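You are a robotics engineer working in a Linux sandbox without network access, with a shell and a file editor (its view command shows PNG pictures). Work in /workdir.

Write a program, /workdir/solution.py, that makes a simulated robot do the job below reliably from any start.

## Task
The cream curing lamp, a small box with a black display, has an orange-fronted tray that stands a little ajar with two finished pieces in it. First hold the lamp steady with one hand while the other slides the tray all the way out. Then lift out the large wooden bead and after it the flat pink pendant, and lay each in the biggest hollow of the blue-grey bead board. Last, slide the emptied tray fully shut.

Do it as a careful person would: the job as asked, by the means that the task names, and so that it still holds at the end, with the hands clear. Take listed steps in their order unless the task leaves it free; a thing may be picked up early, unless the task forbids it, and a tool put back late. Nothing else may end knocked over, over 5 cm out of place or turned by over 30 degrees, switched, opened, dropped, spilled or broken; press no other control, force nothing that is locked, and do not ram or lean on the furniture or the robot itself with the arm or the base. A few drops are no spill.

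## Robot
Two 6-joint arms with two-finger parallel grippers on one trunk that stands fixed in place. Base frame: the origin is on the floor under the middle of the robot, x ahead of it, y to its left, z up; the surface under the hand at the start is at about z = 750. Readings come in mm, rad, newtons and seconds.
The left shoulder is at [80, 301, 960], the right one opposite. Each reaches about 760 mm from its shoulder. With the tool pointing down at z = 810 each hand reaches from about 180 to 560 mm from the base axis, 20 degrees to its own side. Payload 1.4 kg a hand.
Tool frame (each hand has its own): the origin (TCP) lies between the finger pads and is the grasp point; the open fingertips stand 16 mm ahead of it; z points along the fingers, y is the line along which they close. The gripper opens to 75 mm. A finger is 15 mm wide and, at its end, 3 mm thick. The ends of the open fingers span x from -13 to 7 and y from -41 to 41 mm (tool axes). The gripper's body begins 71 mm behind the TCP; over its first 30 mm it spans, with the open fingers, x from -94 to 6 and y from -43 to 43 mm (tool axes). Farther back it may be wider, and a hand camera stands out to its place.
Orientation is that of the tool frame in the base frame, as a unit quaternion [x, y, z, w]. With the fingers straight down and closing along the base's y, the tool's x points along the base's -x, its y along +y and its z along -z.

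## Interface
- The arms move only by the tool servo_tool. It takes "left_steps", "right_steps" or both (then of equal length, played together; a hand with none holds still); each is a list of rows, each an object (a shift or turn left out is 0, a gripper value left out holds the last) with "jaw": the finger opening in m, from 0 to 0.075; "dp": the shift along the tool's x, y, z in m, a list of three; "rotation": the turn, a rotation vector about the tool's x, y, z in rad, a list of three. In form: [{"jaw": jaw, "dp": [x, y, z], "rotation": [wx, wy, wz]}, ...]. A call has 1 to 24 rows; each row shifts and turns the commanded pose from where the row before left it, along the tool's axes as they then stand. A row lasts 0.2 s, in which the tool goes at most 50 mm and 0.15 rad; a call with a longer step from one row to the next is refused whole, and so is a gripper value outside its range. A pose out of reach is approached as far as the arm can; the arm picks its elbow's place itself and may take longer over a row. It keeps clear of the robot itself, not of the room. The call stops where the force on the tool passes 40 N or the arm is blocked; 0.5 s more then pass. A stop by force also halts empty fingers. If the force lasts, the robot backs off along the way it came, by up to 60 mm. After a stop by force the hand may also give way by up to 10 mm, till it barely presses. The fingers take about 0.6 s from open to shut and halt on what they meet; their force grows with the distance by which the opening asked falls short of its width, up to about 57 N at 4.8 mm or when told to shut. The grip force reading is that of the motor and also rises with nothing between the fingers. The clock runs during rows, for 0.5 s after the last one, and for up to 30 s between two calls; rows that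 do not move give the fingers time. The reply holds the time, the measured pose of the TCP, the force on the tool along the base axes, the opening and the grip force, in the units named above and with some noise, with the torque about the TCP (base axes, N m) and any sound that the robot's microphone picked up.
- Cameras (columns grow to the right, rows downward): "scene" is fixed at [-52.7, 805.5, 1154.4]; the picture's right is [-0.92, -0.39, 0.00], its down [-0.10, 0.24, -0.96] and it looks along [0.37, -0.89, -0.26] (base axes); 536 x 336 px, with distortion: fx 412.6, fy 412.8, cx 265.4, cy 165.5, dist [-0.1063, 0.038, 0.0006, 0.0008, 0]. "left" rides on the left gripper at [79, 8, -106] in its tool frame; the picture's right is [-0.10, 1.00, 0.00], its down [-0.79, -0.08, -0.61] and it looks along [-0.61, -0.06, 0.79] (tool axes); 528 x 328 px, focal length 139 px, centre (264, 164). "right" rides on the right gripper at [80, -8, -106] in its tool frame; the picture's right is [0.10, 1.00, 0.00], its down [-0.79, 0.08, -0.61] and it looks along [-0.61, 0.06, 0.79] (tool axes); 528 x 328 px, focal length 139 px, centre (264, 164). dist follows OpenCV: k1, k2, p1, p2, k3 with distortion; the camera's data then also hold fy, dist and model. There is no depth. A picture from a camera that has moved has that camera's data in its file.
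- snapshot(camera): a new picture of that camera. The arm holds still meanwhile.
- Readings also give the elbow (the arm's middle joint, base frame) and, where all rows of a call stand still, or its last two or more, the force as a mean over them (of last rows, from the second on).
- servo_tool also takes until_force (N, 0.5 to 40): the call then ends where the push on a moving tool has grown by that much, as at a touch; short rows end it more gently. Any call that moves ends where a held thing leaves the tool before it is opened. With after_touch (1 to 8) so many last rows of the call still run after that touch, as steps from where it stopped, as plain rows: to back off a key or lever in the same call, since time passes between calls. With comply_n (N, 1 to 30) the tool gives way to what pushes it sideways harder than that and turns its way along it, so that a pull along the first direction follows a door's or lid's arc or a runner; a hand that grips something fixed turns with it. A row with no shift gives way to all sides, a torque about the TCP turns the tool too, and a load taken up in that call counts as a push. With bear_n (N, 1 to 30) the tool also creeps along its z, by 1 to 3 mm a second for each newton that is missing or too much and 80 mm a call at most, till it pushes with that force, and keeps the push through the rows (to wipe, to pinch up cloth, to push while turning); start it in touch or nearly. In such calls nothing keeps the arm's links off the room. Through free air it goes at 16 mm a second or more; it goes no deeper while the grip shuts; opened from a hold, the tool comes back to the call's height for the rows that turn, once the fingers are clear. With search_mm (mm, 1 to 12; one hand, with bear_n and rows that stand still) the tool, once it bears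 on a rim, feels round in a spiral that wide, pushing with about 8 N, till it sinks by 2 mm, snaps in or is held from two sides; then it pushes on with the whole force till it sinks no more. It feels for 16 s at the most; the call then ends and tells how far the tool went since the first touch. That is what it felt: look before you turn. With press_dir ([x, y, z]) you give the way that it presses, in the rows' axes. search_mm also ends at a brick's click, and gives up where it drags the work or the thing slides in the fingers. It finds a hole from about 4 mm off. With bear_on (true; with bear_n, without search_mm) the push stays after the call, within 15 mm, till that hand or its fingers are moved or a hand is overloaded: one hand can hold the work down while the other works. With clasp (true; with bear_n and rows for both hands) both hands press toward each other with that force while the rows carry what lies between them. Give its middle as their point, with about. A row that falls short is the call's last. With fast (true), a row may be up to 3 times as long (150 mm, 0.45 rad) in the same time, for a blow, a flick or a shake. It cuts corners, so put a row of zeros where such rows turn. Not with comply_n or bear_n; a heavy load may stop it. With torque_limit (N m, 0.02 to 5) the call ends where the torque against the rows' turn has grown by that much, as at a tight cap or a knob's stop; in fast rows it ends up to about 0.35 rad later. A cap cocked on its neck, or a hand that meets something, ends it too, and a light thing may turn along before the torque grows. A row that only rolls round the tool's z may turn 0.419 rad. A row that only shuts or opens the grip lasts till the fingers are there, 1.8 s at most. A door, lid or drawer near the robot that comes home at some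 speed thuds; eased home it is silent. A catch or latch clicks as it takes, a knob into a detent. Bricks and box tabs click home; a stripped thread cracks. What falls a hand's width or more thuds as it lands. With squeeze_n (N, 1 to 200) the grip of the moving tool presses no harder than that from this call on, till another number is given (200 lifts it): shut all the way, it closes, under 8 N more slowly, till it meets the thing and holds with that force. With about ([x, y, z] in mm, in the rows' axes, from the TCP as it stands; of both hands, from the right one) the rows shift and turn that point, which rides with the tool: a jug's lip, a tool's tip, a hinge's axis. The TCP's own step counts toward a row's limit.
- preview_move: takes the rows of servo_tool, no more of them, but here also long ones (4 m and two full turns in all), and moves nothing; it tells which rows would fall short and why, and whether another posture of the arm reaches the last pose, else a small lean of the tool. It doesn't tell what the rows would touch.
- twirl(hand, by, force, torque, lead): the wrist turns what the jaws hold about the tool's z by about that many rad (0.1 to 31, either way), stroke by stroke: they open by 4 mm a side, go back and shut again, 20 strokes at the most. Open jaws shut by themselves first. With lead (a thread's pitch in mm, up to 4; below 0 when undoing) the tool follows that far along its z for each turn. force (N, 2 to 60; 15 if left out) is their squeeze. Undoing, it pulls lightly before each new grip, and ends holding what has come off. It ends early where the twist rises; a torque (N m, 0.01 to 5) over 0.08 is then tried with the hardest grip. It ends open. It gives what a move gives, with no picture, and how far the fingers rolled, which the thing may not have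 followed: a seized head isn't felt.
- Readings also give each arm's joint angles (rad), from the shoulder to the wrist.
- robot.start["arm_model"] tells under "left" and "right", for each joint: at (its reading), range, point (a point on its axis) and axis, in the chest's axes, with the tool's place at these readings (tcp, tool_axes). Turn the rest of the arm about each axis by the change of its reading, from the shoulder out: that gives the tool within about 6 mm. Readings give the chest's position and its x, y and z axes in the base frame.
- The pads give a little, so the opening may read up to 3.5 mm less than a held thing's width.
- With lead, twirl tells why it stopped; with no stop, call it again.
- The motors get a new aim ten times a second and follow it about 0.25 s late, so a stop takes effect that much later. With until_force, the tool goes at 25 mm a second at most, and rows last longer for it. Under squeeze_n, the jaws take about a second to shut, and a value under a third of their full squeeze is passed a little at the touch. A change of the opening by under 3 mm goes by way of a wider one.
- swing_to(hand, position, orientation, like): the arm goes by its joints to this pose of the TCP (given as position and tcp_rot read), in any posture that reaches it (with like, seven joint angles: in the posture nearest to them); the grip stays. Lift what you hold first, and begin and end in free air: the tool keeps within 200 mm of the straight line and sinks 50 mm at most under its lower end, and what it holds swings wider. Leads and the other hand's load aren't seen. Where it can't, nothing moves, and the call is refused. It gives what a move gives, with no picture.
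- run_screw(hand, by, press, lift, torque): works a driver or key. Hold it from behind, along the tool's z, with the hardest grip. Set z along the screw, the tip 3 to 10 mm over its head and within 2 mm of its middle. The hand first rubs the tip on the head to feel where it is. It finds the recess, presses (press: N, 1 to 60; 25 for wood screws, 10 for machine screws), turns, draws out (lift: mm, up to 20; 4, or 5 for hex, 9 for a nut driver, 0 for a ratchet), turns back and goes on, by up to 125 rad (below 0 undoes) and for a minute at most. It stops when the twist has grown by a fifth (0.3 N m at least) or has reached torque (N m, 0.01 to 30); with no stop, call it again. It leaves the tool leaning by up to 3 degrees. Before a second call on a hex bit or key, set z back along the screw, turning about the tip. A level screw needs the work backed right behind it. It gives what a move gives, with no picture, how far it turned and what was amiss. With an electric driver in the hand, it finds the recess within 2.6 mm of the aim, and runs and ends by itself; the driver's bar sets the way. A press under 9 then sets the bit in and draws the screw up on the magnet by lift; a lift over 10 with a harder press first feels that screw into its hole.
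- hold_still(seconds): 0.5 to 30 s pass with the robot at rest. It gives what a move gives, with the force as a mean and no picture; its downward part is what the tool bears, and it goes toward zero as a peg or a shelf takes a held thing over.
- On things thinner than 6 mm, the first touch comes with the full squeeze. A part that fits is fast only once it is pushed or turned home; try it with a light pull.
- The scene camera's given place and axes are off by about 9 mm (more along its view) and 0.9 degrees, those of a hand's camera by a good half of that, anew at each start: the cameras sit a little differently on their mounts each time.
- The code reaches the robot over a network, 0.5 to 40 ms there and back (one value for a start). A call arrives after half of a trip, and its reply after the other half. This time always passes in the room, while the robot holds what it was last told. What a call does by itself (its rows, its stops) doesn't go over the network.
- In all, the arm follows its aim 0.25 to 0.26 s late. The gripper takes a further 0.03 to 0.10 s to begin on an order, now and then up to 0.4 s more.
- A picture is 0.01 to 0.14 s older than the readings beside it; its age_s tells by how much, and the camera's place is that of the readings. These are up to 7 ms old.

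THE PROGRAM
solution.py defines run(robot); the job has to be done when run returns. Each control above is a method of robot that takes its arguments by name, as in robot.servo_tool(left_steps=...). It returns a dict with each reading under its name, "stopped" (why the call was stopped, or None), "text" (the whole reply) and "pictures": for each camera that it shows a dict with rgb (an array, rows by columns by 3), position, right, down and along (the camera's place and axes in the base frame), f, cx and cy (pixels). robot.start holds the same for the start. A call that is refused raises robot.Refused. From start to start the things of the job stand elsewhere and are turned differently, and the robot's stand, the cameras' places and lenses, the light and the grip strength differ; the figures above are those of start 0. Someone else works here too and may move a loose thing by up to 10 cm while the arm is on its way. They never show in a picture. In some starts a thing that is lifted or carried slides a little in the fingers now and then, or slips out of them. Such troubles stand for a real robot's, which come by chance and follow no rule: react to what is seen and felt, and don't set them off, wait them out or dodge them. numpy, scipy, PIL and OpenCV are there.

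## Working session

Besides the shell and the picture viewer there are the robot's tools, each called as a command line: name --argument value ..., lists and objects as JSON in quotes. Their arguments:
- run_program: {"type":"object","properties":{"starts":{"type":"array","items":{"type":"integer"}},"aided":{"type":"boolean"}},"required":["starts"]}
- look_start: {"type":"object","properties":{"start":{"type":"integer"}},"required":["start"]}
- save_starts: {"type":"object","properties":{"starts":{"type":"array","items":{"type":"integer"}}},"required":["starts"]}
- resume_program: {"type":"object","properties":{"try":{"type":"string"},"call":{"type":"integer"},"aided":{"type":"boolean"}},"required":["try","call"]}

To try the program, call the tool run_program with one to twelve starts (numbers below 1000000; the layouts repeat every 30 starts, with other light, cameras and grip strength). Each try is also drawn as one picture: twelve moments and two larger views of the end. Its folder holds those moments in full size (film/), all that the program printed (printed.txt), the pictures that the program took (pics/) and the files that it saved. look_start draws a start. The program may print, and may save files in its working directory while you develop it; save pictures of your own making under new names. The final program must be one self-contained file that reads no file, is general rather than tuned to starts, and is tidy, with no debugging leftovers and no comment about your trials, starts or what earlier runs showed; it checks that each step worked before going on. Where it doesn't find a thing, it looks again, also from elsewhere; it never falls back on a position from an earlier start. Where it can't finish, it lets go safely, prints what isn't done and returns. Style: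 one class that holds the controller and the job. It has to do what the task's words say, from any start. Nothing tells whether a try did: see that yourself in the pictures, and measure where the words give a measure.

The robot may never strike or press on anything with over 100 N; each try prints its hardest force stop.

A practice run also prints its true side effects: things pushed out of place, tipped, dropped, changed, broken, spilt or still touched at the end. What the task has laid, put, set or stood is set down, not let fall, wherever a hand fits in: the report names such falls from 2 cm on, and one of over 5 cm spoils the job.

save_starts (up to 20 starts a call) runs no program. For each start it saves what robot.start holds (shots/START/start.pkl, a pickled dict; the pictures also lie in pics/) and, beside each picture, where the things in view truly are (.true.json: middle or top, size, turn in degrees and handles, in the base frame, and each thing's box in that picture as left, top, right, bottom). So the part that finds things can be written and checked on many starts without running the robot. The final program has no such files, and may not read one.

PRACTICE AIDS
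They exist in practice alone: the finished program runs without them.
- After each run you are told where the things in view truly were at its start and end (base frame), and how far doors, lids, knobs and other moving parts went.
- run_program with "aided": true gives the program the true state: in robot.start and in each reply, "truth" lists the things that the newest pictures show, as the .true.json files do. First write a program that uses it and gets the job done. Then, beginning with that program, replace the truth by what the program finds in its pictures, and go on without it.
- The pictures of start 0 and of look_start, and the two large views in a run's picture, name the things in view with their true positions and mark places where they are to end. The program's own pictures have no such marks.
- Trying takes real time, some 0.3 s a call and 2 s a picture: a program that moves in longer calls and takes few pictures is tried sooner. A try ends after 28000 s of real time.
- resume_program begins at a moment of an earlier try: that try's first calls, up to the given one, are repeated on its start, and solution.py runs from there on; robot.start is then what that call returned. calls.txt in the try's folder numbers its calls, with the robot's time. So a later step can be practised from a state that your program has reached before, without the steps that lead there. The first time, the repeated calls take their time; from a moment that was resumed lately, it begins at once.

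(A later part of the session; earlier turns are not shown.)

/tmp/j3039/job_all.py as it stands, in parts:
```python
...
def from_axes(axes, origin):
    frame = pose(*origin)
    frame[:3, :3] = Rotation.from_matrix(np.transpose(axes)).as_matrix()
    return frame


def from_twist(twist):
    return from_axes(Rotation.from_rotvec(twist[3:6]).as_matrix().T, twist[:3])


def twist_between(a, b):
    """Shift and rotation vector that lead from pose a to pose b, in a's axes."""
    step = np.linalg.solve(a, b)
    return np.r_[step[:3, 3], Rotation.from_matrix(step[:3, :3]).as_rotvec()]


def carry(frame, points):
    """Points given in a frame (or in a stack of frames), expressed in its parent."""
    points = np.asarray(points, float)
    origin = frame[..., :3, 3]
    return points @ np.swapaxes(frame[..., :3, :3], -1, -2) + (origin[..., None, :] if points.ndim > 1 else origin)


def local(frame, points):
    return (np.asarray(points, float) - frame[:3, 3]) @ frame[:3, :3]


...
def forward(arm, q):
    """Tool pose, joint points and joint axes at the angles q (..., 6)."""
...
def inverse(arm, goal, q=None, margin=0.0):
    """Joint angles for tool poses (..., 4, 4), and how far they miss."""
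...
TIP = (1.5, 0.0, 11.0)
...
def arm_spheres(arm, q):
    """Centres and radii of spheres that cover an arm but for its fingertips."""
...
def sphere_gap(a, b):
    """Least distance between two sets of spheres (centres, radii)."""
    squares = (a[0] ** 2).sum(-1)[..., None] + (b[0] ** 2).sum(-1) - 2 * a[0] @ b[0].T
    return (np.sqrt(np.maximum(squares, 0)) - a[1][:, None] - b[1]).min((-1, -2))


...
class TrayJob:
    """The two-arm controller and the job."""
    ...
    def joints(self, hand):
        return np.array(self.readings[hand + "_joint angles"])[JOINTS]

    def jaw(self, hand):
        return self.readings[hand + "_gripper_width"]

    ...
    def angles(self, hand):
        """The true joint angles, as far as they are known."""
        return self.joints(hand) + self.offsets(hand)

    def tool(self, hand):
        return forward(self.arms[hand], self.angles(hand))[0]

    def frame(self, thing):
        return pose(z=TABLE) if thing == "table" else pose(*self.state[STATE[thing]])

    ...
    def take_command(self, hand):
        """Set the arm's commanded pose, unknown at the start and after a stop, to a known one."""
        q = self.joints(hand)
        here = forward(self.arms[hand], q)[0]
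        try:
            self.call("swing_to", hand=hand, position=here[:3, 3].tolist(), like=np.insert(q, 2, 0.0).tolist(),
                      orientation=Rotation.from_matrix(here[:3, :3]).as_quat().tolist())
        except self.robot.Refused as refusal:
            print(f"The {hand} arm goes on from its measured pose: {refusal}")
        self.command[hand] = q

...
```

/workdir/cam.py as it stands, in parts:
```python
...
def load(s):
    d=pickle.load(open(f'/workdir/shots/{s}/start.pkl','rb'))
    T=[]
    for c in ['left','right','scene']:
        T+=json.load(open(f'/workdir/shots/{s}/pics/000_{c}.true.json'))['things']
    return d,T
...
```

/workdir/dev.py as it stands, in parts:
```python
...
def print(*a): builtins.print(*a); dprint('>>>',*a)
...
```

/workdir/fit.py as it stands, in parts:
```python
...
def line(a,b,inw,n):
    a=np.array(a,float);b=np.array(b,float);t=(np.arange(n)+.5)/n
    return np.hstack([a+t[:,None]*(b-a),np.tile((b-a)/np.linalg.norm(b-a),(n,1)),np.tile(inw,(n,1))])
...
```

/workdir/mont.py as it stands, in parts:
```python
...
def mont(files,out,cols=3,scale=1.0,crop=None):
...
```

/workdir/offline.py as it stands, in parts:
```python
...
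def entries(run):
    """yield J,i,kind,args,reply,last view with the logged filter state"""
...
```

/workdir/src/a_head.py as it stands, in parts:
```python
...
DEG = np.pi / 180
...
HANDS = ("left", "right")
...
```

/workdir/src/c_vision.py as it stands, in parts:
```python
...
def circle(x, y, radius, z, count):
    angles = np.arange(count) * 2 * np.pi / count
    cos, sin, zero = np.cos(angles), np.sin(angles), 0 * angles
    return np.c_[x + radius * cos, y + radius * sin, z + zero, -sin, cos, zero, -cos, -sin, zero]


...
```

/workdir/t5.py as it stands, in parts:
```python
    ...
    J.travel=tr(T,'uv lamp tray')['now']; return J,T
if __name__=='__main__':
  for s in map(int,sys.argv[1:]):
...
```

View /tmp/a.png

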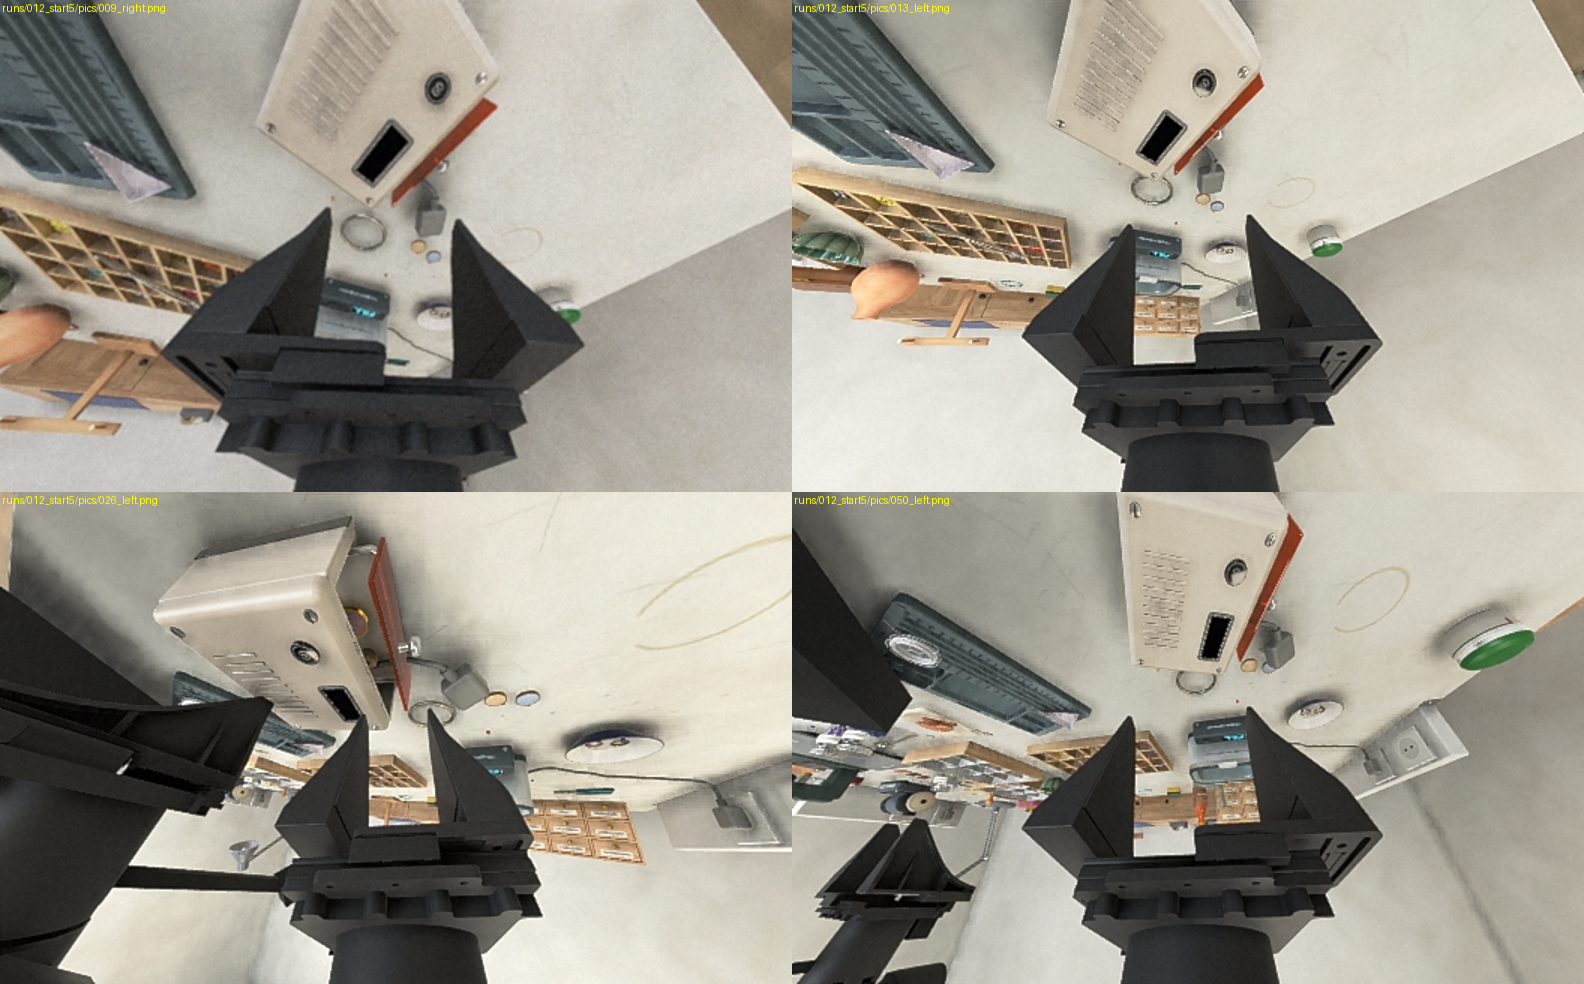

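```bash
cd /workdir; cut -c1-200 runs/012_start27/dev.txt; python3 - <<'E'
import pickle
log=pickle.load(open('runs/012_start27/log.pkl','rb'))
for i,(n,k,r) in enumerate(log):
    if r.get('pictures'):
        T={t['name']:t for t in r.get('truth',[]) or []}
        print(i,round(r['time_s']),list(r['pictures']),*[(n[-5:],T[n]['centre'],T[n].get('yaw')) for n in ('uv resin lamp','uv resin lamp plug','uv resin lamp cord') if n in T])
E
```

```text
[0 t0] see scene lamp OK 0.69/60/0.93/d0 trav 20.9 20.0
[1 t0] see right lamp OK 0.08/6/-0.33/d4 0.77/67/0.94/d3 trav 22.0 20.0
[2 t0] see left lamp OK 0.82/71/0.92/d1 trav 20.6 20.0
[3 t0] see scene board OK 0.86/72/0.52/d0
[4 t0] see right board OK 0.92/74/0.60/d4
[5 t0] see left board OK 0.75/70/0.53/d2
[11 t9] see right board OK 0.93/79/0.59/d12
[14 t13] see right lamp OK 0.95/80/0.96/d6 trav 19.6 20.0
[18 t21] see left lamp OK 0.95/77/0.94/d7 trav 20.0 20.0
[21 t23] see left lamp OK 0.95/80/0.94/d2 trav 20.1 20.0
[22 t23] plan 0.2 left [ 5.7  7.8  3.1  0.  -0.1 -0. ] [-6.2 34.1 94.8] 0.1
[25 t34] see right lamp OK 0.95/83/0.94/d4 trav 19.9 20.0
[28 t37] hold right miss(lamp axes) [-1.2 -0.9  1.2] F [-1.2  0.4 10.1] slant 7.0 w 0.0
[31 t40] see left lamp OK 0.93/55/0.90/d7 trav 20.0 20.0
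[34 t42] see left lamp OK 0.92/49/0.86/d1 trav 20.6 20.0
[39 t45] hook left miss(lamp axes) [-0.8 -0.3 -1.4] F [ 0.2 -0.6  1.7] slant 5.1 w 40.1
[42 t51] leaned left miss(lamp axes) [-0.7  2.6  0.3] F [ 1.1  3.8 -0.6] slant 6.6 w 40.3
[50 t62] see left lamp OK 0.92/81/0.94/d4 trav None 95.0
[53 t65] see left lamp OK 0.81/71/0.94/d4 trav 96.6 95.0
[56 t67] see left lamp OK 0.97/73/0.90/d5 trav 94.4 95.0
[57 t67] see left board -- 1.00/2/0.00/d0
[58 t67] piece left bead tray [ -21.8 -116.4   14. ] loop None err [-1.9 -8.6 -8.7] 1 ['0.46 -0.05 1.20 1.00 0.43', '0.33 -0.04 0.52 1.00 0.21', '0.21 0.00 0.75 0.00 0.04']
[59 t67] piece left pendant tray [  15.  -114.5   14. ] loop 90.0 err [-0.2 -5.6 -3.2] 1 ['0.33 0.01 1.08 1.00 0.32', '0.23 0.00 0.68 0.56 0.10', '0.25 -0.00 0.70 0.56 0.10']
[60 t67] direct right 0.5 0.3 0.2 0.3
[63 t76] see right lamp OK 0.94/72/0.96/d2 trav 95.9 95.0
[64 t76] piece right bead tray [ -23.7 -118.5   14. ] loop None err [ 0.6 -7.8 -8.5] 1 ['0.43 0.10 1.10 0.94 0.38', '-0.10 0.17 1.50 0.81 -0.10', '-0.10 0.19 1.52 0.97 -0.10']
[67 t77] see right lamp OK 0.73/60/0.91/d4 trav 94.8 95.0
[68 t77] piece right bead tray [ -23.6 -117.9   14. ] loop None err [ 0.5 -8.4 -8.5] 1 ['0.37 0.10 1.08 0.91 0.30', '0.18 0.10 1.19 0.41 0.15']
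[71 t80] pick right miss(lamp axes) [-0.2 -1.9 -1.2] F [ 0.1 -0.2  2.4] slant 17.2 w 35.5
[73 t82] gripped right miss(lamp axes) [ 0.3 -1.2 -0. ] F [ 0.2 -0.1  1.4] slant 17.2 w 17.5
[78 t90] see right board OK 0.94/71/0.66/d6
[81 t92] see right board OK 0.72/48/0.60/d13
[85 t97] lay right miss(lamp axes) [-0.7 -1.  -0.8] F [ 5.6  0.2 10.4] slant 17.2 w 17.5
[91 t103] see right lamp -- 0.00/0/0.00/d0 trav None 93.8
[92 t103] see right board OK 0.93/66/0.61/d4
[93 t103] piece right bead big hollow [-18.2  42.8   4. ] loop None err [-10.9  -8.7  -7.3] 1 ['0.43 -0.10 1.14 1.00 0.40']
[94 t103] piece right pendant -- ['-0.03 -0.10 0.99 1.00 -0.04']
[98 t109] see left lamp OK 0.95/28/0.00/d8 trav 94.2 93.8
[99 t109] see left board -- 0.00/0/0.00/d0
[100 t109] piece left bead -- ['0.39 0.03 0.86 0.53 0.28', '0.34 0.06 1.05 0.53 0.15', '0.37 0.04 1.09 0.50 0.21']
[101 t109] piece left pendant tray [  14.7 -114.6   14. ] loop 90.0 err [ 1.2 -5.8 -2.2] 1 ['0.35 0.00 1.07 1.00 0.34', '0.24 0.02 0.93 0.47 0.10', '0.21 0.01 0.95 0.47 0.08']
[102 t109] direct right 0.8 0.2 0.5 0.2
[105 t117] see right lamp OK 0.83/53/0.96/d7 trav 96.1 93.8
[106 t117] piece right pendant tray [  15.8 -115.7   14. ] loop 90.0 err [ 0.8 -4.2 -2.2] 1 ['0.29 -0.03 0.99 1.00 0.26']
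[109 t118] see right lamp OK 0.65/48/0.83/d2 trav 96.5 93.8
[110 t118] piece right pendant tray [  16.  -116.2   14. ] loop 90.0 err [ 0.7 -3.9 -2.2] 1 ['0.32 -0.03 1.05 1.00 0.31']
[115 t125] pick right miss(lamp axes) [-0.  -0.5 -0.2] F [ 0.1 -0.2  3.2] slant 11.5 w 43.2
[117 t126] gripped right miss(lamp axes) [-2.2 -0.2 -0.2] F [0.3 2.5 3.2] slant 11.5 w 25.7
[122 t135] see right board OK 0.91/74/0.61/d6
[125 t137] see right board OK 0.98/66/0.62/d4
[128 t140] lay right miss(lamp axes) [ 1.1 -0.1  0.9] F [0.2 0.2 3.7] slant 11.5 w 25.7
[134 t146] see right lamp OK 0.89/75/0.87/d2 trav None 94.0
[135 t146] see right board OK 0.87/65/0.58/d20
[136 t146] piece right bead big hollow [-17.8  40.5   4. ] loop None err [-10.8  -8.3  -7.4] 1 ['0.37 -0.10 1.13 1.00 0.36', '0.26 -0.10 0.45 0.91 0.14']
[137 t146] piece right pendant big hollow [19.6 42.4  4. ] loop 50.0 err [-9.3 -4.6 -1.9] 1 ['0.35 -0.10 1.17 1.00 0.35', '-0.01 -0.10 0.99 1.00 -0.03']
[141 t153] see left lamp OK 0.94/79/0.96/d7 trav 95.8 94.0
[142 t153] shut plan 0.2 left [-19.7  34.5  -1.5  -0.1  -0.    0.    0. ]
[142 t153] shut plan 7.3 right [47.4 35.7 -1.4  0.1 -0.4  0.3 -0.2]
[144 t155] see left lamp -- 0.00/0/0.00/d0 trav None 94.0
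[146 t155] see scene lamp -- 0.80/21/0.00/d0 trav None 94.0
[148 t155] see right lamp -- 0.38/1/0.00/d0 trav None 94.0
>>> Trouble: the lamp is not to be seen where it was.
[152 t160] see left lamp OK 0.97/77/0.96/d8 trav None 94.0
[155 t162] see left lamp OK 0.88/74/0.97/d5 trav None 94.0
[158 t166] see left lamp OK 0.75/66/0.94/d4 trav 94.9 94.0
[159 t166] shut plan 0.2 left [-20.6  38.   -2.   -0.1  -0.1  -0.1  -0.1]
[159 t166] shut plan 9.2 right [-42.2  38.4  -1.6   0.1  -0.1   0.3  -0.2]
[161 t170] see left lamp OK 0.98/24/0.00/d12 trav None 94.0
[166 t174] front left miss(lamp axes) [-1.8 -1.1 -0.7] F [1.6 1.5 1.4] slant 16.3 w 0.0
[169 t181] leaned left miss(lamp axes) [-0.2 -2.1  0.4] F [ 5.  -2.2  0.7] slant 10.6 w 0.0
[171 t181] see left lamp OK 0.82/69/0.95/d23 trav None -0.0
[176 t186] see left lamp OK 0.93/78/0.96/d2 trav None -0.0
[179 t190] see left lamp OK 0.88/77/0.93/d2 trav None -0.0
[182 t193] see left lamp OK 0.74/65/0.94/d3 trav None -0.0
[185 t198] see left lamp OK 0.96/85/0.93/d6 trav 0.3 -0.0
[190 t208] see right lamp -- 0.00/0/0.00/d0 trav None -0.0
[191 t208] see right board OK 0.95/69/0.58/d12
[192 t208] piece right bead big hollow [-17.8  41.5   4. ] loop None err [-11.   -9.1  -7.8] 1 ['0.45 -0.10 1.13 1.00 0.40', '0.26 -0.10 0.44 0.94 0.15', '0.01 -0.02 1.11 0.19 0.00']
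[193 t208] piece right pendant big hollow [19.7 43.3  4. ] loop 50.0 err [-9.6 -5.2 -2.2] 1 ['0.34 -0.10 1.07 1.00 0.33']
[196 t210] see right lamp -- 0.00/0/0.00/d0 trav None -0.0
[197 t210] see right board OK 0.95/73/0.58/d4
[198 t210] piece right bead big hollow [-18.9  43.6   4. ] loop None err [-10.5 -11.3  -7.8] 1 ['0.47 -0.10 1.13 1.00 0.46', '0.24 -0.10 0.46 1.00 0.15', '-0.10 -0.10 1.53 0.69 -0.10']
[199 t210] piece right pendant big hollow [18.9 46.1  4. ] loop 50.0 err [-9.4 -8.  -2.2] 1 ['0.34 -0.10 1.15 1.00 0.33']
>>> The job is done.
0 0 ['scene', 'right', 'left'] (' lamp', [322.0, -11.0, 790.0], 153.0) (' plug', [281.0, -137.0, 771.0], -134.0) (' cord', [303.0, -133.0, 770.0], None)Traceback (most recent call last):
  File "<stdin>", line 6, in <module>
KeyError: 'time_s'
```

View /workdir/runs/012_start27/film.png

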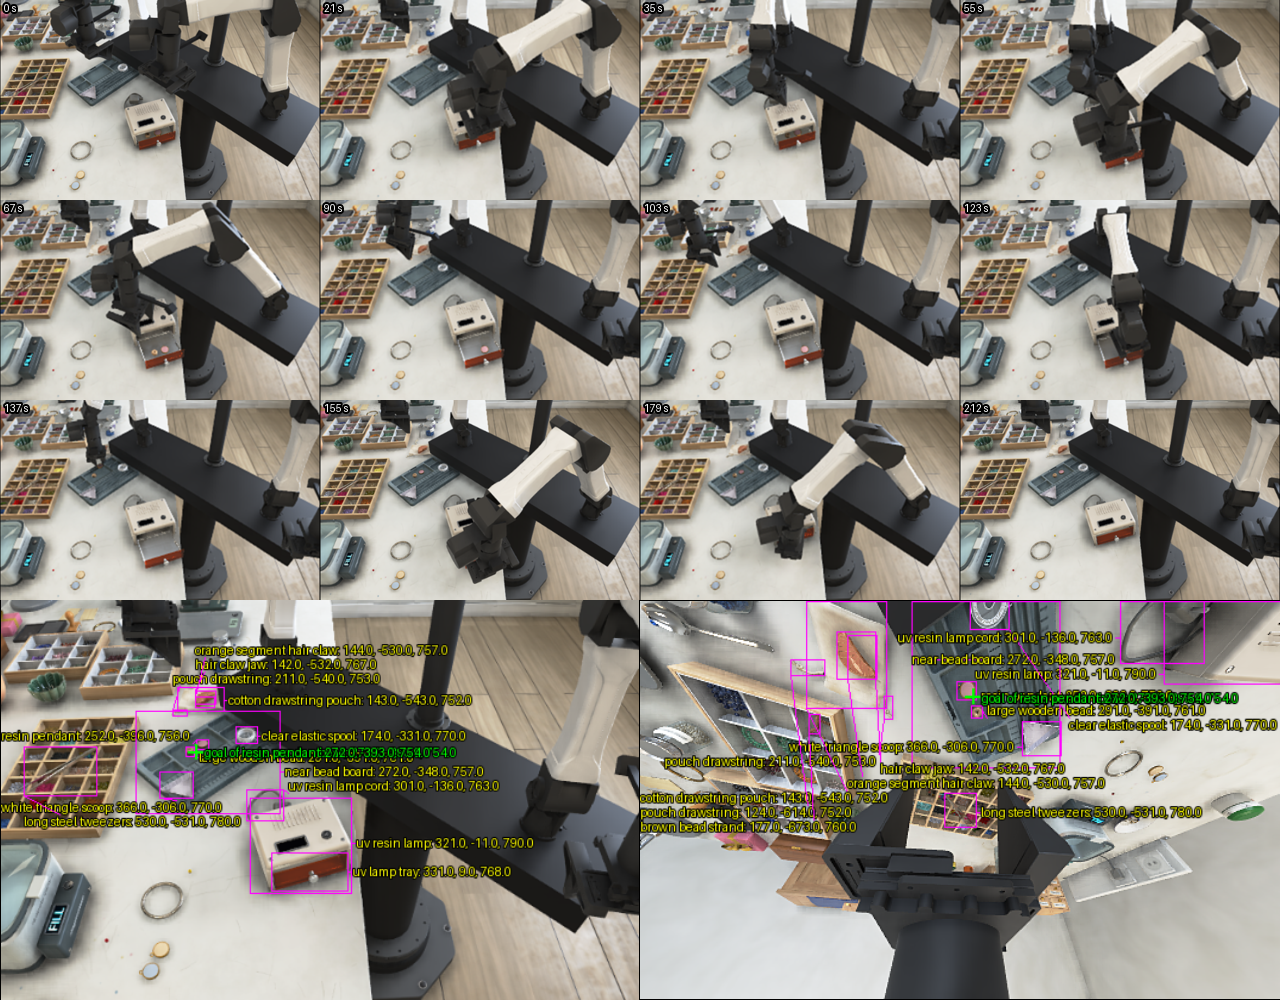

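```bash
cd /workdir; cat > t20.py <<'E'
import pickle,sys
for run in sys.argv[1:]:
  log=pickle.load(open(f'runs/{run}/log.pkl','rb')); t=0; last=None; print(run)
  for i,(n,k,r) in enumerate(log):
    t=r.get('time_s',t)
    if r.get('pictures'):
        T={t['name']:t for t in r.get('truth',[]) or []}
        o=[(n[-5:],T[n]['centre'],T[n].get('yaw')) for n in ('uv resin lamp','uv resin lamp plug','uv resin lamp cord') if n in T]
        if o!=last and len(o)>1: print(i,round(t),list(r['pictures']),*o)
        last=o
E
python3 t20.py 012_start27 012_start0
```

```text
012_start27
0 0 ['scene', 'right', 'left'] (' lamp', [322.0, -11.0, 790.0], 153.0) (' plug', [281.0, -137.0, 771.0], -134.0) (' cord', [303.0, -133.0, 770.0], None)
50 62 ['left'] (' lamp', [322.0, -10.0, 790.0], 153.0) (' plug', [281.0, -137.0, 771.0], -134.0) (' cord', [303.0, -133.0, 770.0], None)
78 90 ['right'] (' lamp', [321.0, -11.0, 790.0], 152.0) (' cord', [301.0, -136.0, 763.0], None)
98 109 ['left'] (' lamp', [321.0, -11.0, 790.0], 152.0) (' plug', [280.0, -100.0, 774.0], 137.0)
105 117 ['right'] (' lamp', [321.0, -11.0, 790.0], 152.0) (' plug', [280.0, -100.0, 774.0], 137.0) (' cord', [301.0, -136.0, 763.0], None)
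122 135 ['right'] (' lamp', [321.0, -11.0, 790.0], 152.0) (' cord', [301.0, -136.0, 763.0], None)
134 146 ['right'] (' lamp', [321.0, -11.0, 790.0], 152.0) (' plug', [280.0, -100.0, 774.0], 137.0) (' cord', [301.0, -136.0, 763.0], None)
146 155 ['scene'] (' lamp', [321.0, -11.0, 790.0], 152.0) (' plug', [280.0, -100.0, 774.0], 137.0)
152 160 ['left'] (' lamp', [321.0, -11.0, 790.0], 152.0) (' plug', [280.0, -100.0, 774.0], 137.0) (' cord', [301.0, -136.0, 763.0], None)
158 166 ['left'] (' lamp', [321.0, -11.0, 790.0], 152.0) (' plug', [280.0, -100.0, 774.0], 137.0)
171 181 ['left'] (' lamp', [321.0, -11.0, 790.0], 152.0) (' plug', [280.0, -100.0, 774.0], 137.0) (' cord', [301.0, -136.0, 763.0], None)
190 208 ['right'] (' lamp', [321.0, -11.0, 790.0], 152.0) (' cord', [301.0, -136.0, 763.0], None)
012_start0
0 0 ['scene', 'right', 'left'] (' lamp', [414.0, 198.0, 790.0], -105.0) (' plug', [488.0, 317.0, 771.0], -94.0) (' cord', [481.0, 290.0, 763.0], None)
11 8 ['right'] (' lamp', [414.0, 198.0, 790.0], -105.0) (' plug', [488.0, 317.0, 771.0], -94.0)
14 11 ['right'] (' lamp', [414.0, 198.0, 790.0], -105.0) (' plug', [488.0, 317.0, 771.0], -94.0) (' cord', [481.0, 290.0, 763.0], None)
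30 34 ['right'] (' lamp', [417.0, 203.0, 790.0], -103.0) (' plug', [482.0, 322.0, 769.0], -93.0) (' cord', [480.0, 296.0, 758.0], None)
122 134 ['left'] (' lamp', [417.0, 203.0, 790.0], -103.0) (' plug', [482.0, 322.0, 769.0], -93.0) (' cord', [480.0, 296.0, 758.0], None)
169 178 ['left'] (' lamp', [417.0, 203.0, 790.0], -103.0) (' plug', [482.0, 322.0, 769.0], -93.0) (' cord', [480.0, 296.0, 758.0], None)
185 195 ['left'] (' lamp', [419.0, 202.0, 790.0], -104.0) (' plug', [484.0, 321.0, 770.0], -92.0) (' cord', [482.0, 295.0, 759.0], None)
190 198 ['left'] (' lamp', [422.0, 201.0, 790.0], -107.0) (' plug', [489.0, 316.0, 770.0], -90.0) (' cord', [486.0, 290.0, 760.0], None)
```

```bash
cd /workdir; ls shots | sort -n | tr '\n' ' '; cat > t21.py <<'E'
import json,numpy as np,glob,os
np.set_printoptions(suppress=True,precision=0,linewidth=200)
for s in sorted(map(int,os.listdir('shots'))):
    T={}
    for f in glob.glob(f'shots/{s}/pics/000_*.true.json'):
        for t in json.load(open(f))['things']: T[t['name']]=t
    L=T['uv resin lamp']; a=np.radians(L['yaw']); R=np.array([[np.cos(a),-np.sin(a),0],[np.sin(a),np.cos(a),0],[0,0,1]]); c=np.array([*L['centre'][:2],750])
    o=[]
    for n in('uv resin lamp plug','uv resin lamp cord'):
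        if n in T: t=T[n]; o.append(f"{n[-4:]} {(np.array(t['centre'])-c)@R} yaw {None if t.get('yaw') is None else (t['yaw']-L['yaw']+180)%360-180} size {t.get('size')}")
    print(s,L['centre'],L['yaw'],T['uv lamp tray'].get('now'),*o)
E
python3 t21.py; python3 -c "
import json
for t in json.load(open('shots/27/pics/000_right.true.json'))['things']:
    if 'lamp' in t['name']: print(t)"
```

```text
0 1 2 3 4 5 6 7 8 9 10 11 12 13 14 15 16 17 18 19 20 21 22 23 24 25 26 27 28 29 0 [414.0, 198.0, 790.0] -105.0 20.0 plug [-134.   41.   21.] yaw 11.0 size [36.0, 40.0, 43.0] cord [-106.   41.   13.] yaw None size None
1 [409.0, 104.0, 790.0] 88.0 20.0 plug [-100.   46.   21.] yaw -178.0 size [36.0, 40.0, 43.0] cord [-68. 101.  28.] yaw None size None
2 [336.0, 67.0, 790.0] -148.0 20.0 plug [-10. 127.  21.] yaw 69.0 size [36.0, 40.0, 43.0] cord [-22. 118.  25.] yaw None size None
3 [364.0, 181.0, 790.0] -177.0 20.0 plug [-100.   52.   30.] yaw 82.0 size [36.0, 40.0, 43.0] cord [-79.  72.  13.] yaw None size None
4 [346.0, -50.0, 790.0] -147.0 20.0 plug [-142.  133.   21.] yaw 11.0 size [36.0, 40.0, 43.0] cord [-83.  91.  24.] yaw None size None
5 [391.0, -95.0, 790.0] 119.0 15.5 plug [ -60. -138.   23.] yaw 127.0 size [36.0, 40.0, 43.0] cord [-36. -28.  20.] yaw None size None
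6 [383.0, 171.0, 790.0] -4.0 20.0 plug [ 46. 153.  21.] yaw -86.0 size [36.0, 40.0, 43.0] cord [-45. 113.  19.] yaw None size None
7 [556.0, 127.0, 790.0] -127.0 20.0
8 [358.0, 205.0, 794.0] 9.0 21.0 plug [99. 99. 21.] yaw -100.0 size [36.0, 40.0, 43.0] cord [21. 75. 11.] yaw None size None
9 [294.0, 137.0, 790.0] -5.0 20.1 plug [124. 191.  21.] yaw -86.0 size [36.0, 40.0, 43.0] cord [ 19. 130.  11.] yaw None size None
10 [416.0, -58.0, 790.0] -123.0 20.0 plug [-83. 175.  21.] yaw -12.0 size [36.0, 40.0, 43.0] cord [-69. 104.  29.] yaw None size None
11 [300.0, 155.0, 790.0] -13.0 20.0 plug [111. 144.  21.] yaw -77.0 size [36.0, 40.0, 43.0] cord [ -2. 108.  21.] yaw None size None
12 [586.0, 96.0, 790.0] -151.0 20.0
13 [386.0, 127.0, 790.0] 141.0 20.0 plug [-85. 106.  21.] yaw 129.0 size [36.0, 40.0, 43.0] cord [-84.  84.  22.] yaw None size None
14 [535.0, 115.0, 790.0] -59.0 20.0
15 [288.0, 51.0, 790.0] 173.0 20.1 plug [-100.   45.   28.] yaw 84.0 size [36.0, 40.0, 43.0] cord [-80.  67.  13.] yaw None size None
16 [569.0, 121.0, 790.0] -87.0 20.0
17 [300.0, 28.0, 790.0] 134.0 20.0 plug [-89. 100.  21.] yaw 136.0 size [36.0, 40.0, 43.0] cord [-34. 112.  29.] yaw None size None
18 [570.0, 94.0, 790.0] -77.0 20.0 cord [-63. 111.  19.] yaw None size None
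19 [534.0, 114.0, 790.0] -89.0 20.0
20 [330.0, -59.0, 790.0] 159.0 20.0 plug [-18. 128.  21.] yaw 76.0 size [36.0, 40.0, 43.0] cord [-27. 118.  24.] yaw None size None
21 [392.0, -23.0, 790.0] -11.0 20.0 plug [26. 98. 21.] yaw -81.0 size [36.0, 40.0, 43.0] cord [10. 93. 19.] yaw None size None
22 [277.0, -31.0, 790.0] 123.0 20.0 plug [-96.  87.  21.] yaw 148.0 size [36.0, 40.0, 43.0] cord [-87.  65.  22.] yaw None size None
23 [273.0, -35.0, 790.0] 118.0 20.0 plug [-64. 123.  21.] yaw 108.0 size [36.0, 40.0, 43.0] cord [-72. 105.  20.] yaw None size None
24 [312.0, 141.0, 790.0] -179.0 19.8 plug [-100.   52.   29.] yaw 81.0 size [36.0, 40.0, 43.0] cord [-80.  71.  12.] yaw None size None
25 [520.0, 123.0, 790.0] -118.0 20.0 plug [ 21. 110.  21.] yaw -15.0 size [36.0, 40.0, 43.0]
26 [323.0, 236.0, 790.0] -3.0 20.0 plug [112.  90.  21.] yaw -87.0 size [36.0, 40.0, 43.0] cord [-4. 88. 18.] yaw None size None
27 [322.0, -11.0, 790.0] 153.0 20.0 plug [-21. 131.  21.] yaw 73.0 size [36.0, 40.0, 43.0] cord [-38. 117.  20.] yaw None size None
28 [551.0, 69.0, 790.0] -111.0 20.0
29 [345.0, 155.0, 790.0] 10.0 20.0 plug [ 11. 111.  21.] yaw -110.0 size [36.0, 40.0, 43.0] cord [ -9. 109.  16.] yaw None size None
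{'name': 'uv resin lamp', 'centre': [322.0, -11.0, 790.0], 'size': [152.0, 121.0, 80.0], 'yaw': 153.0, 'tilt': 0, 'foot_top_z': [750.0, 829.0], 'box': [314, 66, 426, 162]}
{'name': 'uv lamp tray', 'centre': [341.0, 27.0, 768.0], 'handles': [[367.0, 77.0, 784.0]], 'moves': 'slides', 'axis': [0.46, 0.89, 0.0], 'now': 20.0, 'shut_open': [0.0, 95.0], 'box': [360, 121, 418, 161]}
{'name': 'uv lamp start key', 'centre': [300.0, 34.0, 829.0], 'handles': [[300.0, 34.0, 831.0]], 'moves': 'slides', 'axis': [0.0, 0.0, -1.0], 'now': -0.0, 'shut_open': [0.0, 2.0], 'box': [396, 115, 408, 125]}
{'name': 'uv resin lamp plug', 'centre': [281.0, -137.0, 771.0], 'size': [36.0, 40.0, 43.0], 'yaw': -134.0, 'tilt': 1, 'foot_top_z': [750.0, 793.0], 'box': [302, 74, 333, 102]}
{'name': 'uv resin lamp cord', 'centre': [303.0, -133.0, 770.0], 'corners': [[333.0, -118.0, 754.0], [320.0, -79.0, 768.0], [257.0, -122.0, 787.0], [278.0, -162.0, 784.0]], 'top_z': 795.0, 'box': [296, 75, 331, 116]}
```

```bash
cd /workdir; sed -e "s/ \['.*//" runs/012_start0/dev.txt | cut -c1-170 | grep -v "board --" | sed -n '7,200p'
```

```text
[18 t19] see left lamp OK 0.95/83/0.90/d12 trav 20.0 20.0
[21 t21] see left lamp OK 0.95/83/0.92/d3 trav 19.5 20.0
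[22 t21] plan 1.3 right [25.8  8.9  3.1  0.5 -0.1  0.3] [-9.3 38.6 94.6] 0.2
[24 t26] see left lamp OK 0.91/68/0.86/d7 trav 20.4 20.0
[27 t29] hold left miss(lamp axes) [-1.1  2.5  0.7] F [-1.   0.7  5.5] slant 9.4 w 0.0
[30 t34] see right lamp OK 0.92/69/0.92/d120 0.92/69/0.92/d120 trav 20.6 20.0
[33 t36] see right lamp -- 0.29/14/0.36/d38 trav None 19.8
[38 t40] hook right miss(lamp axes) [  0.6  -9.2 -17.7] F [ 3.4 -1.3  8.1] slant 27.4 w 40.1
>>> Trouble: the finger did not get in behind the tray's front.
[45 t52] see left lamp OK 0.23/20/-0.09/d24 0.95/84/0.91/d55 trav 6.6 7.0
[46 t52] plan 13.8 left [-22.8   2.7   3.1   0.1  -0.2   0.3] [45.3 10.2 94. ] 0.6
[49 t62] see right lamp OK 0.90/79/0.91/d2 trav 7.1 7.0
[53 t66] hold right miss(lamp axes) [ 0.6 -2.1 -2.1] F [-3.8  2.9  5.7] slant 32.0 w 0.0
[56 t70] see left lamp OK 0.96/77/0.72/d8 trav 7.3 7.0
[59 t71] see left lamp OK 0.90/64/0.79/d2 trav 7.5 7.0
[63 t74] hook left miss(lamp axes) [0.1 0.9 0.3] F [1.  0.3 1.8] slant 12.5 w 39.8
[66 t80] leaned left miss(lamp axes) [ 0.8  2.1 -1. ] F [ 2.3  5.2 -1.9] slant 10.9 w 39.8
[74 t91] see left lamp OK 0.97/85/0.92/d3 trav 95.3 95.0
[77 t93] see left lamp OK 0.99/73/0.90/d2 trav 95.1 95.0
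[79 t93] piece left bead tray [ -22.8 -117.8   14. ] loop None err [-0.6  8.6 -6.5] 1
[80 t93] piece left pendant tray [  14.5 -115.5   14. ] loop 90.0 err [-2.7  8.5 -1.5] 1
[81 t93] direct right 3.8 0.6 0.5 0.5
[84 t102] see right lamp OK 0.65/55/0.84/d25 trav 100.9 95.0
[85 t102] piece right bead tray [ -19.6 -118.1   14. ] loop None err [-0.   7.  -7.8] 1
[88 t103] see right lamp -- 0.58/48/0.82/d28g trav None 95.0
[89 t103] piece right bead tray [ -27.  -119.9   14. ] loop None err [-0.3 14.6 -7.9] 1
[94 t108] pick right miss(lamp axes) [-0.5 -2.1 -3.6] F [-8.3  2.2  1.1] slant 34.4 w 34.9
[96 t110] gripped right miss(lamp axes) [-0.  -2.1 -3.8] F [ 0.4 -0.3  2.1] slant 34.4 w 17.9
[101 t116] see right board OK 0.90/70/0.59/d21
[104 t118] see right board OK 0.73/56/0.56/d4
[109 t122] lay right miss(lamp axes) [-1.   1.4 -0.2] F [-1.3  4.4  1.1] slant 28.6 w 17.9
[115 t128] see right lamp -- 0.75/6/0.00/d5g trav None 94.6
[116 t128] see right board OK 0.88/69/0.57/d8
[117 t128] piece right bead big hollow [-15.3  38.6   4. ] loop None err [15.2 19.  -5.6] 1
[118 t128] piece right pendant -- []
[122 t134] see left lamp OK 0.98/67/0.00/d10 trav 94.2 94.6
[123 t134] see left board OK 0.76/54/0.35/d8
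[124 t134] piece left bead --
[125 t134] piece left pendant tray [  16.6 -115.2   14. ] loop 90.0 err [-3.2  9.3 -3.9] 1
[126 t134] direct right 7.0 0.5 0.5 0.5
[129 t142] see right lamp OK 0.89/74/0.90/d3 trav 95.4 94.6
[130 t142] piece right pendant tray [  15.  -116.3   14. ] loop 90.0 err [-4.  10.4 -3.8] 1
[133 t144] see right lamp -- 0.57/39/0.76/d2g trav None 94.6
[134 t144] piece right pendant tray [  14.1 -115.7   14. ] loop 0.0 err [-3.3 11.3 -3.8] 1
[141 t151] pick right miss(lamp axes) [-3.2  0.9 -0.9] F [ 5.6 -0.9  4.6] slant 28.6 w 42.7
[143 t152] gripped right miss(lamp axes) [ 0.3 -0.2 -1.3] F [ 6.2 -1.7  2.2] slant 28.6 w 30.8
[148 t159] see right board OK 0.86/76/0.55/d2
[151 t161] see right board OK 0.78/62/0.50/d5
[156 t165] lay right miss(lamp axes) [-1.7  1.4  0.2] F [ 0.8 -3.6  2. ] slant 28.6 w 30.8
[162 t171] see right lamp -- 0.00/0/0.00/d0g trav None 93.5
[163 t171] see right board OK 0.88/77/0.57/d8
[164 t171] piece right bead big hollow [-16.9  37.    4. ] loop None err [14.4 22.1 -5.7] 1
[165 t171] piece right pendant big hollow [21.2 39.3  4. ] loop 50.0 err [14.4 22.  -0.7] 1
[169 t178] see left lamp OK 0.94/82/0.91/d3 trav 93.8 93.5
[170 t178] shut plan 0.6 left [-45.4  37.2   2.9  -0.1  -0.   -0.1   0. ]
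[170 t178] shut plan 3.5 right [21.7 45.3  3.1  0.4 -0.2 -0.   0.3]
[172 t182] see left lamp OK 0.95/84/0.91/d8 trav 93.9 93.5
[175 t185] front left miss(lamp axes) [ 0.2  1.9 -0.5] F [0.6 0.2 1.5] slant 10.5 w 0.0
[178 t192] leaned left miss(lamp axes) [-0.5  5.2  1.3] F [-1.3 -3.8  3. ] slant 7.2 w 0.0
[180 t192] see left lamp OK 0.90/72/0.86/d5 trav 5.4 5.0
[183 t195] leaned left miss(lamp axes) [-1.1  2.5 -0. ] F [-2.7 -7.6  1.7] slant 7.2 w 0.0
[185 t195] see left lamp OK 0.90/73/0.86/d24 trav None 4.9
[188 t198] leaned left miss(lamp axes) [-0.3 -5.1 -0.4] F [-0.6 -6.7  2.6] slant 7.2 w 0.0
[190 t198] see left lamp -- 0.41/34/0.85/d47 trav None 4.9
[195 t204] see left lamp OK 0.93/81/0.91/d150 0.93/81/0.91/d150 trav 4.1 4.6
[196 t204] shut plan 0.3 left [20.7 37.  -0.4 -0.1  0.2 -0.1 -0.1]
[196 t204] shut plan 0.6 right [23.5 37.  -1.7 -0.2 -0.4  0.1  0. ]
[199 t211] see left lamp OK 0.93/75/0.91/d15 trav 5.5 4.6
[202 t214] front left miss(lamp axes) [-0.3  1.1 -0.9] F [0.9 0.1 3.3] slant 17.6 w 0.0
[205 t217] leaned left miss(lamp axes) [-0.5  0.4  4.2] F [ 0.4 -5.4  0.9] slant 17.3 w 0.0
[207 t217] see left lamp OK 0.81/68/0.81/d14 trav -0.1 -0.0
[212 t223] see left lamp OK 0.94/82/0.94/d3 trav None -0.0
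[215 t226] see left lamp OK 0.92/81/0.93/d7 trav -0.5 -0.0
[219 t233] see right lamp -- 0.00/0/0.00/d0 trav None -0.0
[220 t233] see right board OK 0.87/70/0.60/d2
[221 t233] piece right bead big hollow [-15.5  37.8   4. ] loop None err [14.6 22.2 -5.5] 1
[222 t233] piece right pendant big hollow [21.5 39.9  4. ] loop 50.0 err [14.6 23.2 -0.5] 1
[225 t236] see right lamp -- 0.68/59/0.80/d5g trav None -0.0
[226 t236] see right board OK 0.93/81/0.54/d4
[227 t236] piece right bead big hollow [-15.3  37.7   4. ] loop None err [14.7 21.5 -5.5] 1
[228 t236] piece right pendant big hollow [22.  39.4  4. ] loop 40.0 err [14.3 22.4 -0.5] 1
>>> The job is done.
```

```bash
cd /workdir; cat > t22.py <<'E'
from offline import *
run,a,b=sys.argv[1],int(sys.argv[2]),int(sys.argv[3])
for J,i,n,k,r,v in entries(run):
    if a<=i<=b and n not in('state','note','piece'):
        L=J.frame('lamp')
        gap=sphere_gap(arm_spheres(J.arms['left'],J.angles('left')),arm_spheres(J.arms['right'],J.angles('right')))
        print(i,n,[(x,len(y)) if isinstance(y,list) else (x,y) for x,y in k.items()][:1],*[f"{h[0]} {local(L,carry(J.tool(h),TIP))} F {np.array(J.readings[h+'_contact_force'])@L[:3,:3]}" for h in HANDS],'gap %.0f'%gap)
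    if i>b: break
E
python3 t22.py 012_start0 21 42
```

```text
21 snapshot [('camera', 'left')] l [-17.    4.8 163.5] F [ 0.3 -2.5 -0.8] r [645.4 -10.  232.5] F [0.1 2.8 1. ] gap 492
23 servo_tool [('left_steps', 8)] l [ -5.   37.8 118.5] F [ 1.1 -6.4  0.2] r [645.  -10.7 233.5] F [-0.1  2.1  1. ] gap 509
24 snapshot [('camera', 'left')] l [ -5.   37.8 118.5] F [ 1.1 -6.4  0.2] r [645.  -10.7 233.5] F [-0.1  2.1  1. ] gap 509
26 servo_tool [('left_steps', 3)] l [-6.3 35.8 91.7] F [-0.   0.1  2.3] r [644.8  -9.8 232.6] F [0.3 2.1 1. ] gap 511
27 servo_tool [('left_steps', 5)] l [-6.1 34.5 83.4] F [-1.   0.7  5.5] r [644.8  -9.8 232.6] F [0.5 3.1 0.9] gap 513
29 servo_tool [('right_steps', 24)] l [-11.3  35.9  82.9] F [-3.8 -0.5  6.9] r [ 32.7 -80.7 117.9] F [ 2.7 -2.7 -1. ] gap 49
30 snapshot [('camera', 'right')] l [-11.3  35.9  82.9] F [-3.8 -0.5  6.9] r [ 32.7 -80.7 117.9] F [ 2.7 -2.7 -1. ] gap 49
32 servo_tool [('right_steps', 5)] l [-10.5  36.2  83.2] F [-4.3  4.   6.9] r [  26.9 -101.4   59.6] F [11.3 -3.3  2.2] gap 55
33 snapshot [('camera', 'right')] l [-10.5  36.2  83.2] F [-4.3  4.   6.9] r [  26.9 -101.4   59.6] F [11.3 -3.3  2.2] gap 55
35 servo_tool [('right_steps', 1)] l [-3.  44.1 87. ] F [-4.   2.   6.9] r [ 25.6 -94.3  64.3] F [ 2.5 -1.5  2.6] gap 54
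36 servo_tool [('right_steps', 1)] l [-3.  44.1 87. ] F [-3.2  3.8  7. ] r [ 25.8 -93.5  63.6] F [ 8.2 -4.8  1.7] gap 53
37 servo_tool [('right_steps', 1)] l [-3.4 44.  86.8] F [-3.5  3.5  7.8] r [ 23.9 -92.7  63.5] F [ 4.4 -1.9  1.5] gap 53
38 servo_tool [('right_steps', 4)] l [-3.7 44.  86.7] F [-4.1  3.2  7. ] r [ 23.  -83.1  62.5] F [ 3.4 -1.3  8.1] gap 47
40 hold_still [('seconds', 1.5)] l [-3.3 43.9 86.7] F [-4.3  2.6  7.2] r [ 23.7 -82.9  61.9] F [-1.3 -0.4  7.3] gap 47
41 servo_tool [('left_steps', 3)] l [ -2.6  45.5 109.5] F [-1.7  3.7 -2.7] r [ 23.7 -82.9  61.9] F [-2.4  1.2  7.5] gap 50
42 servo_tool [('right_steps', 5)] l [ -2.6  45.3 108.8] F [-0.5 -0.4 -2.9] r [ 25.8 -83.6 108.1] F [ 5.4 -1.  -3.5] gap 54
```

```bash
cd /workdir; cat > t23.py <<'E'
from offline import *
from scipy.spatial.transform import Rotation
def lags(run):
    log=pickle.load(open(f'runs/{run}/log.pkl','rb'))
    J=TrayJob(SimpleNamespace(start=log[0][2])); cmd={}; out=[]
    for i,(n,k,r) in enumerate(log):
        if n in('state','note','piece'): continue
        q0={h:J.joints(h) for h in HANDS}; J.readings.update(r)
        if n=='swing_to':
            cmd[k['hand']]=from_axes(Rotation.from_quat(k['orientation']).as_matrix().T,k['position'])
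        if n=='servo_tool':
            for h in HANDS:
                rows=k.get(h+'_steps')
                if rows and 'dp' in rows[0] and cmd.get(h) is not None:
                    P=[cmd[h]]
                    for w in rows: P.append(P[-1]@from_twist(np.r_[np.array(w['dp'])*1000,w['rotation']]))
                    cmd[h]=P[-1]
                    if r.get('stopped'): cmd[h]=None; continue
                    arm=J.arms[h]; Q=[q0[h]]
                    for p in P: Q.append(inverse(arm,p,Q[-1])[0])
                    Q=np.array(Q[1:]); q=J.joints(h); T,pts,ax=forward(arm,q)
                    out.append(dict(run=run,i=i,hand=h,Q=Q,q0=q0[h],q=q,T=T,pts=pts,ax=ax,F=np.array(r[h+'_contact_force']),base=arm.base,jaw=J.jaw(h),Tc=cmd[h]))
    return out
if __name__=='__main__':
    D=[d for run in sys.argv[1:] for d in lags(run)]
    pickle.dump(D,open('/tmp/lags.pkl','wb'))
    import matplotlib; matplotlib.use('Agg'); import matplotlib.pyplot as plt
    fig,A=plt.subplots(2,3,figsize=(15,9)); A=A.ravel()
    for j in range(6):
        for d in D:
            if d['T'][2,3]<850 : continue
            lag=(d['Q'][-1]-d['q'])[j]/DEG; mv=(d['q']-d['q0'])[j]/DEG; last=(d['Q'][-1]-d['Q'][-2])[j]
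            if abs(mv)<0.15 or mv*last<0: continue
            reach=np.linalg.norm(d['T'][:2,3]-d['base'])
            A[j].plot(reach,lag,('o' if d['hand']=='left' else 'x'),color='r' if mv>0 else 'b',ms=3+3*(abs(mv)>5),alpha=.6)
        A[j].grid(); A[j].set_title(f'joint {j}')
    plt.tight_layout(); plt.savefig('/tmp/a.png',dpi=80)
E
python3 t23.py 011_start2 011_start12 012_start0 012_start12 012_start27 012_start5 && echo done
```

```text
Traceback (most recent call last):
  File "/workdir/t23.py", line 27, in <module>
    import matplotlib; matplotlib.use('Agg'); import matplotlib.pyplot as plt
    ^^^^^^^^^^^^^^^^^
ModuleNotFoundError: No module named 'matplotlib'
```

```bash
cd /workdir; cat > plot.py <<'E'
import numpy as np, cv2
def plot(series,title='',w=500,h=330):
    im=np.full((h,w,3),255,np.uint8); P=np.vstack([np.c_[x,y] for x,y,*_ in series if len(x)])
    lo,hi=P.min(0),P.max(0); sp=hi-lo+1e-9; lo=lo-.05*sp; hi=hi+.05*sp
    f=lambda x,y:(int(40+(x-lo[0])/(hi[0]-lo[0])*(w-45)),int(h-20-(y-lo[1])/(hi[1]-lo[1])*(h-35)))
    for a in(0,1):
        st=10**np.floor(np.log10((hi[a]-lo[a])/3)); st*=[k for k in(1,2,5,10) if (hi[a]-lo[a])/st/k<9][0]
        for t in np.arange(np.ceil(lo[a]/st),hi[a]/st)*st:
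            p,q=(f(t,lo[1]),f(t,hi[1])) if a==0 else (f(lo[0],t),f(hi[0],t))
            cv2.line(im,p,q,(120,)*3 if abs(t)<1e-9 else (220,)*3); cv2.putText(im,'%g'%round(t,4),(p[0]-12,h-5) if a==0 else (2,p[1]+4),0,.38,(0,0,0))
    for x,y,c,*k in series:
        for a,b in zip(x,y): cv2.circle(im,f(a,b),2,c,-1 if not k or not k[0] else 1)
    cv2.putText(im,title,(45,12),0,.45,(0,0,0)); return im
E
cat > t24.py <<'E'
import pickle,numpy as np
from plot import plot; from mont import mont
D=pickle.load(open('/tmp/lags.pkl','rb')); DEG=np.pi/180; ims=[]
for j in range(6):
    S={}
    for d in D:
        if d['T'][2,3]<850 : continue
        lag=(d['Q'][-1]-d['q'])[j]/DEG; mv=(d['q']-d['q0'])[j]/DEG; last=(d['Q'][-1]-d['Q'][-2])[j]
        if abs(mv)<0.15 or mv*last<0: continue
        reach=np.linalg.norm(d['T'][:2,3]-d['base'])
        S.setdefault((mv>0,d['hand']),[]).append((reach,np.clip(lag,-2.5,2.5)))
    ims.append(plot([(*np.array(v).T,(220,0,0) if k[0] else (0,0,220),k[1]=='left') for k,v in S.items()],f'joint {j}'))
mont(ims,'/tmp/a.png',3)
E
python3 t24.py && echo done
```

```text
done
```

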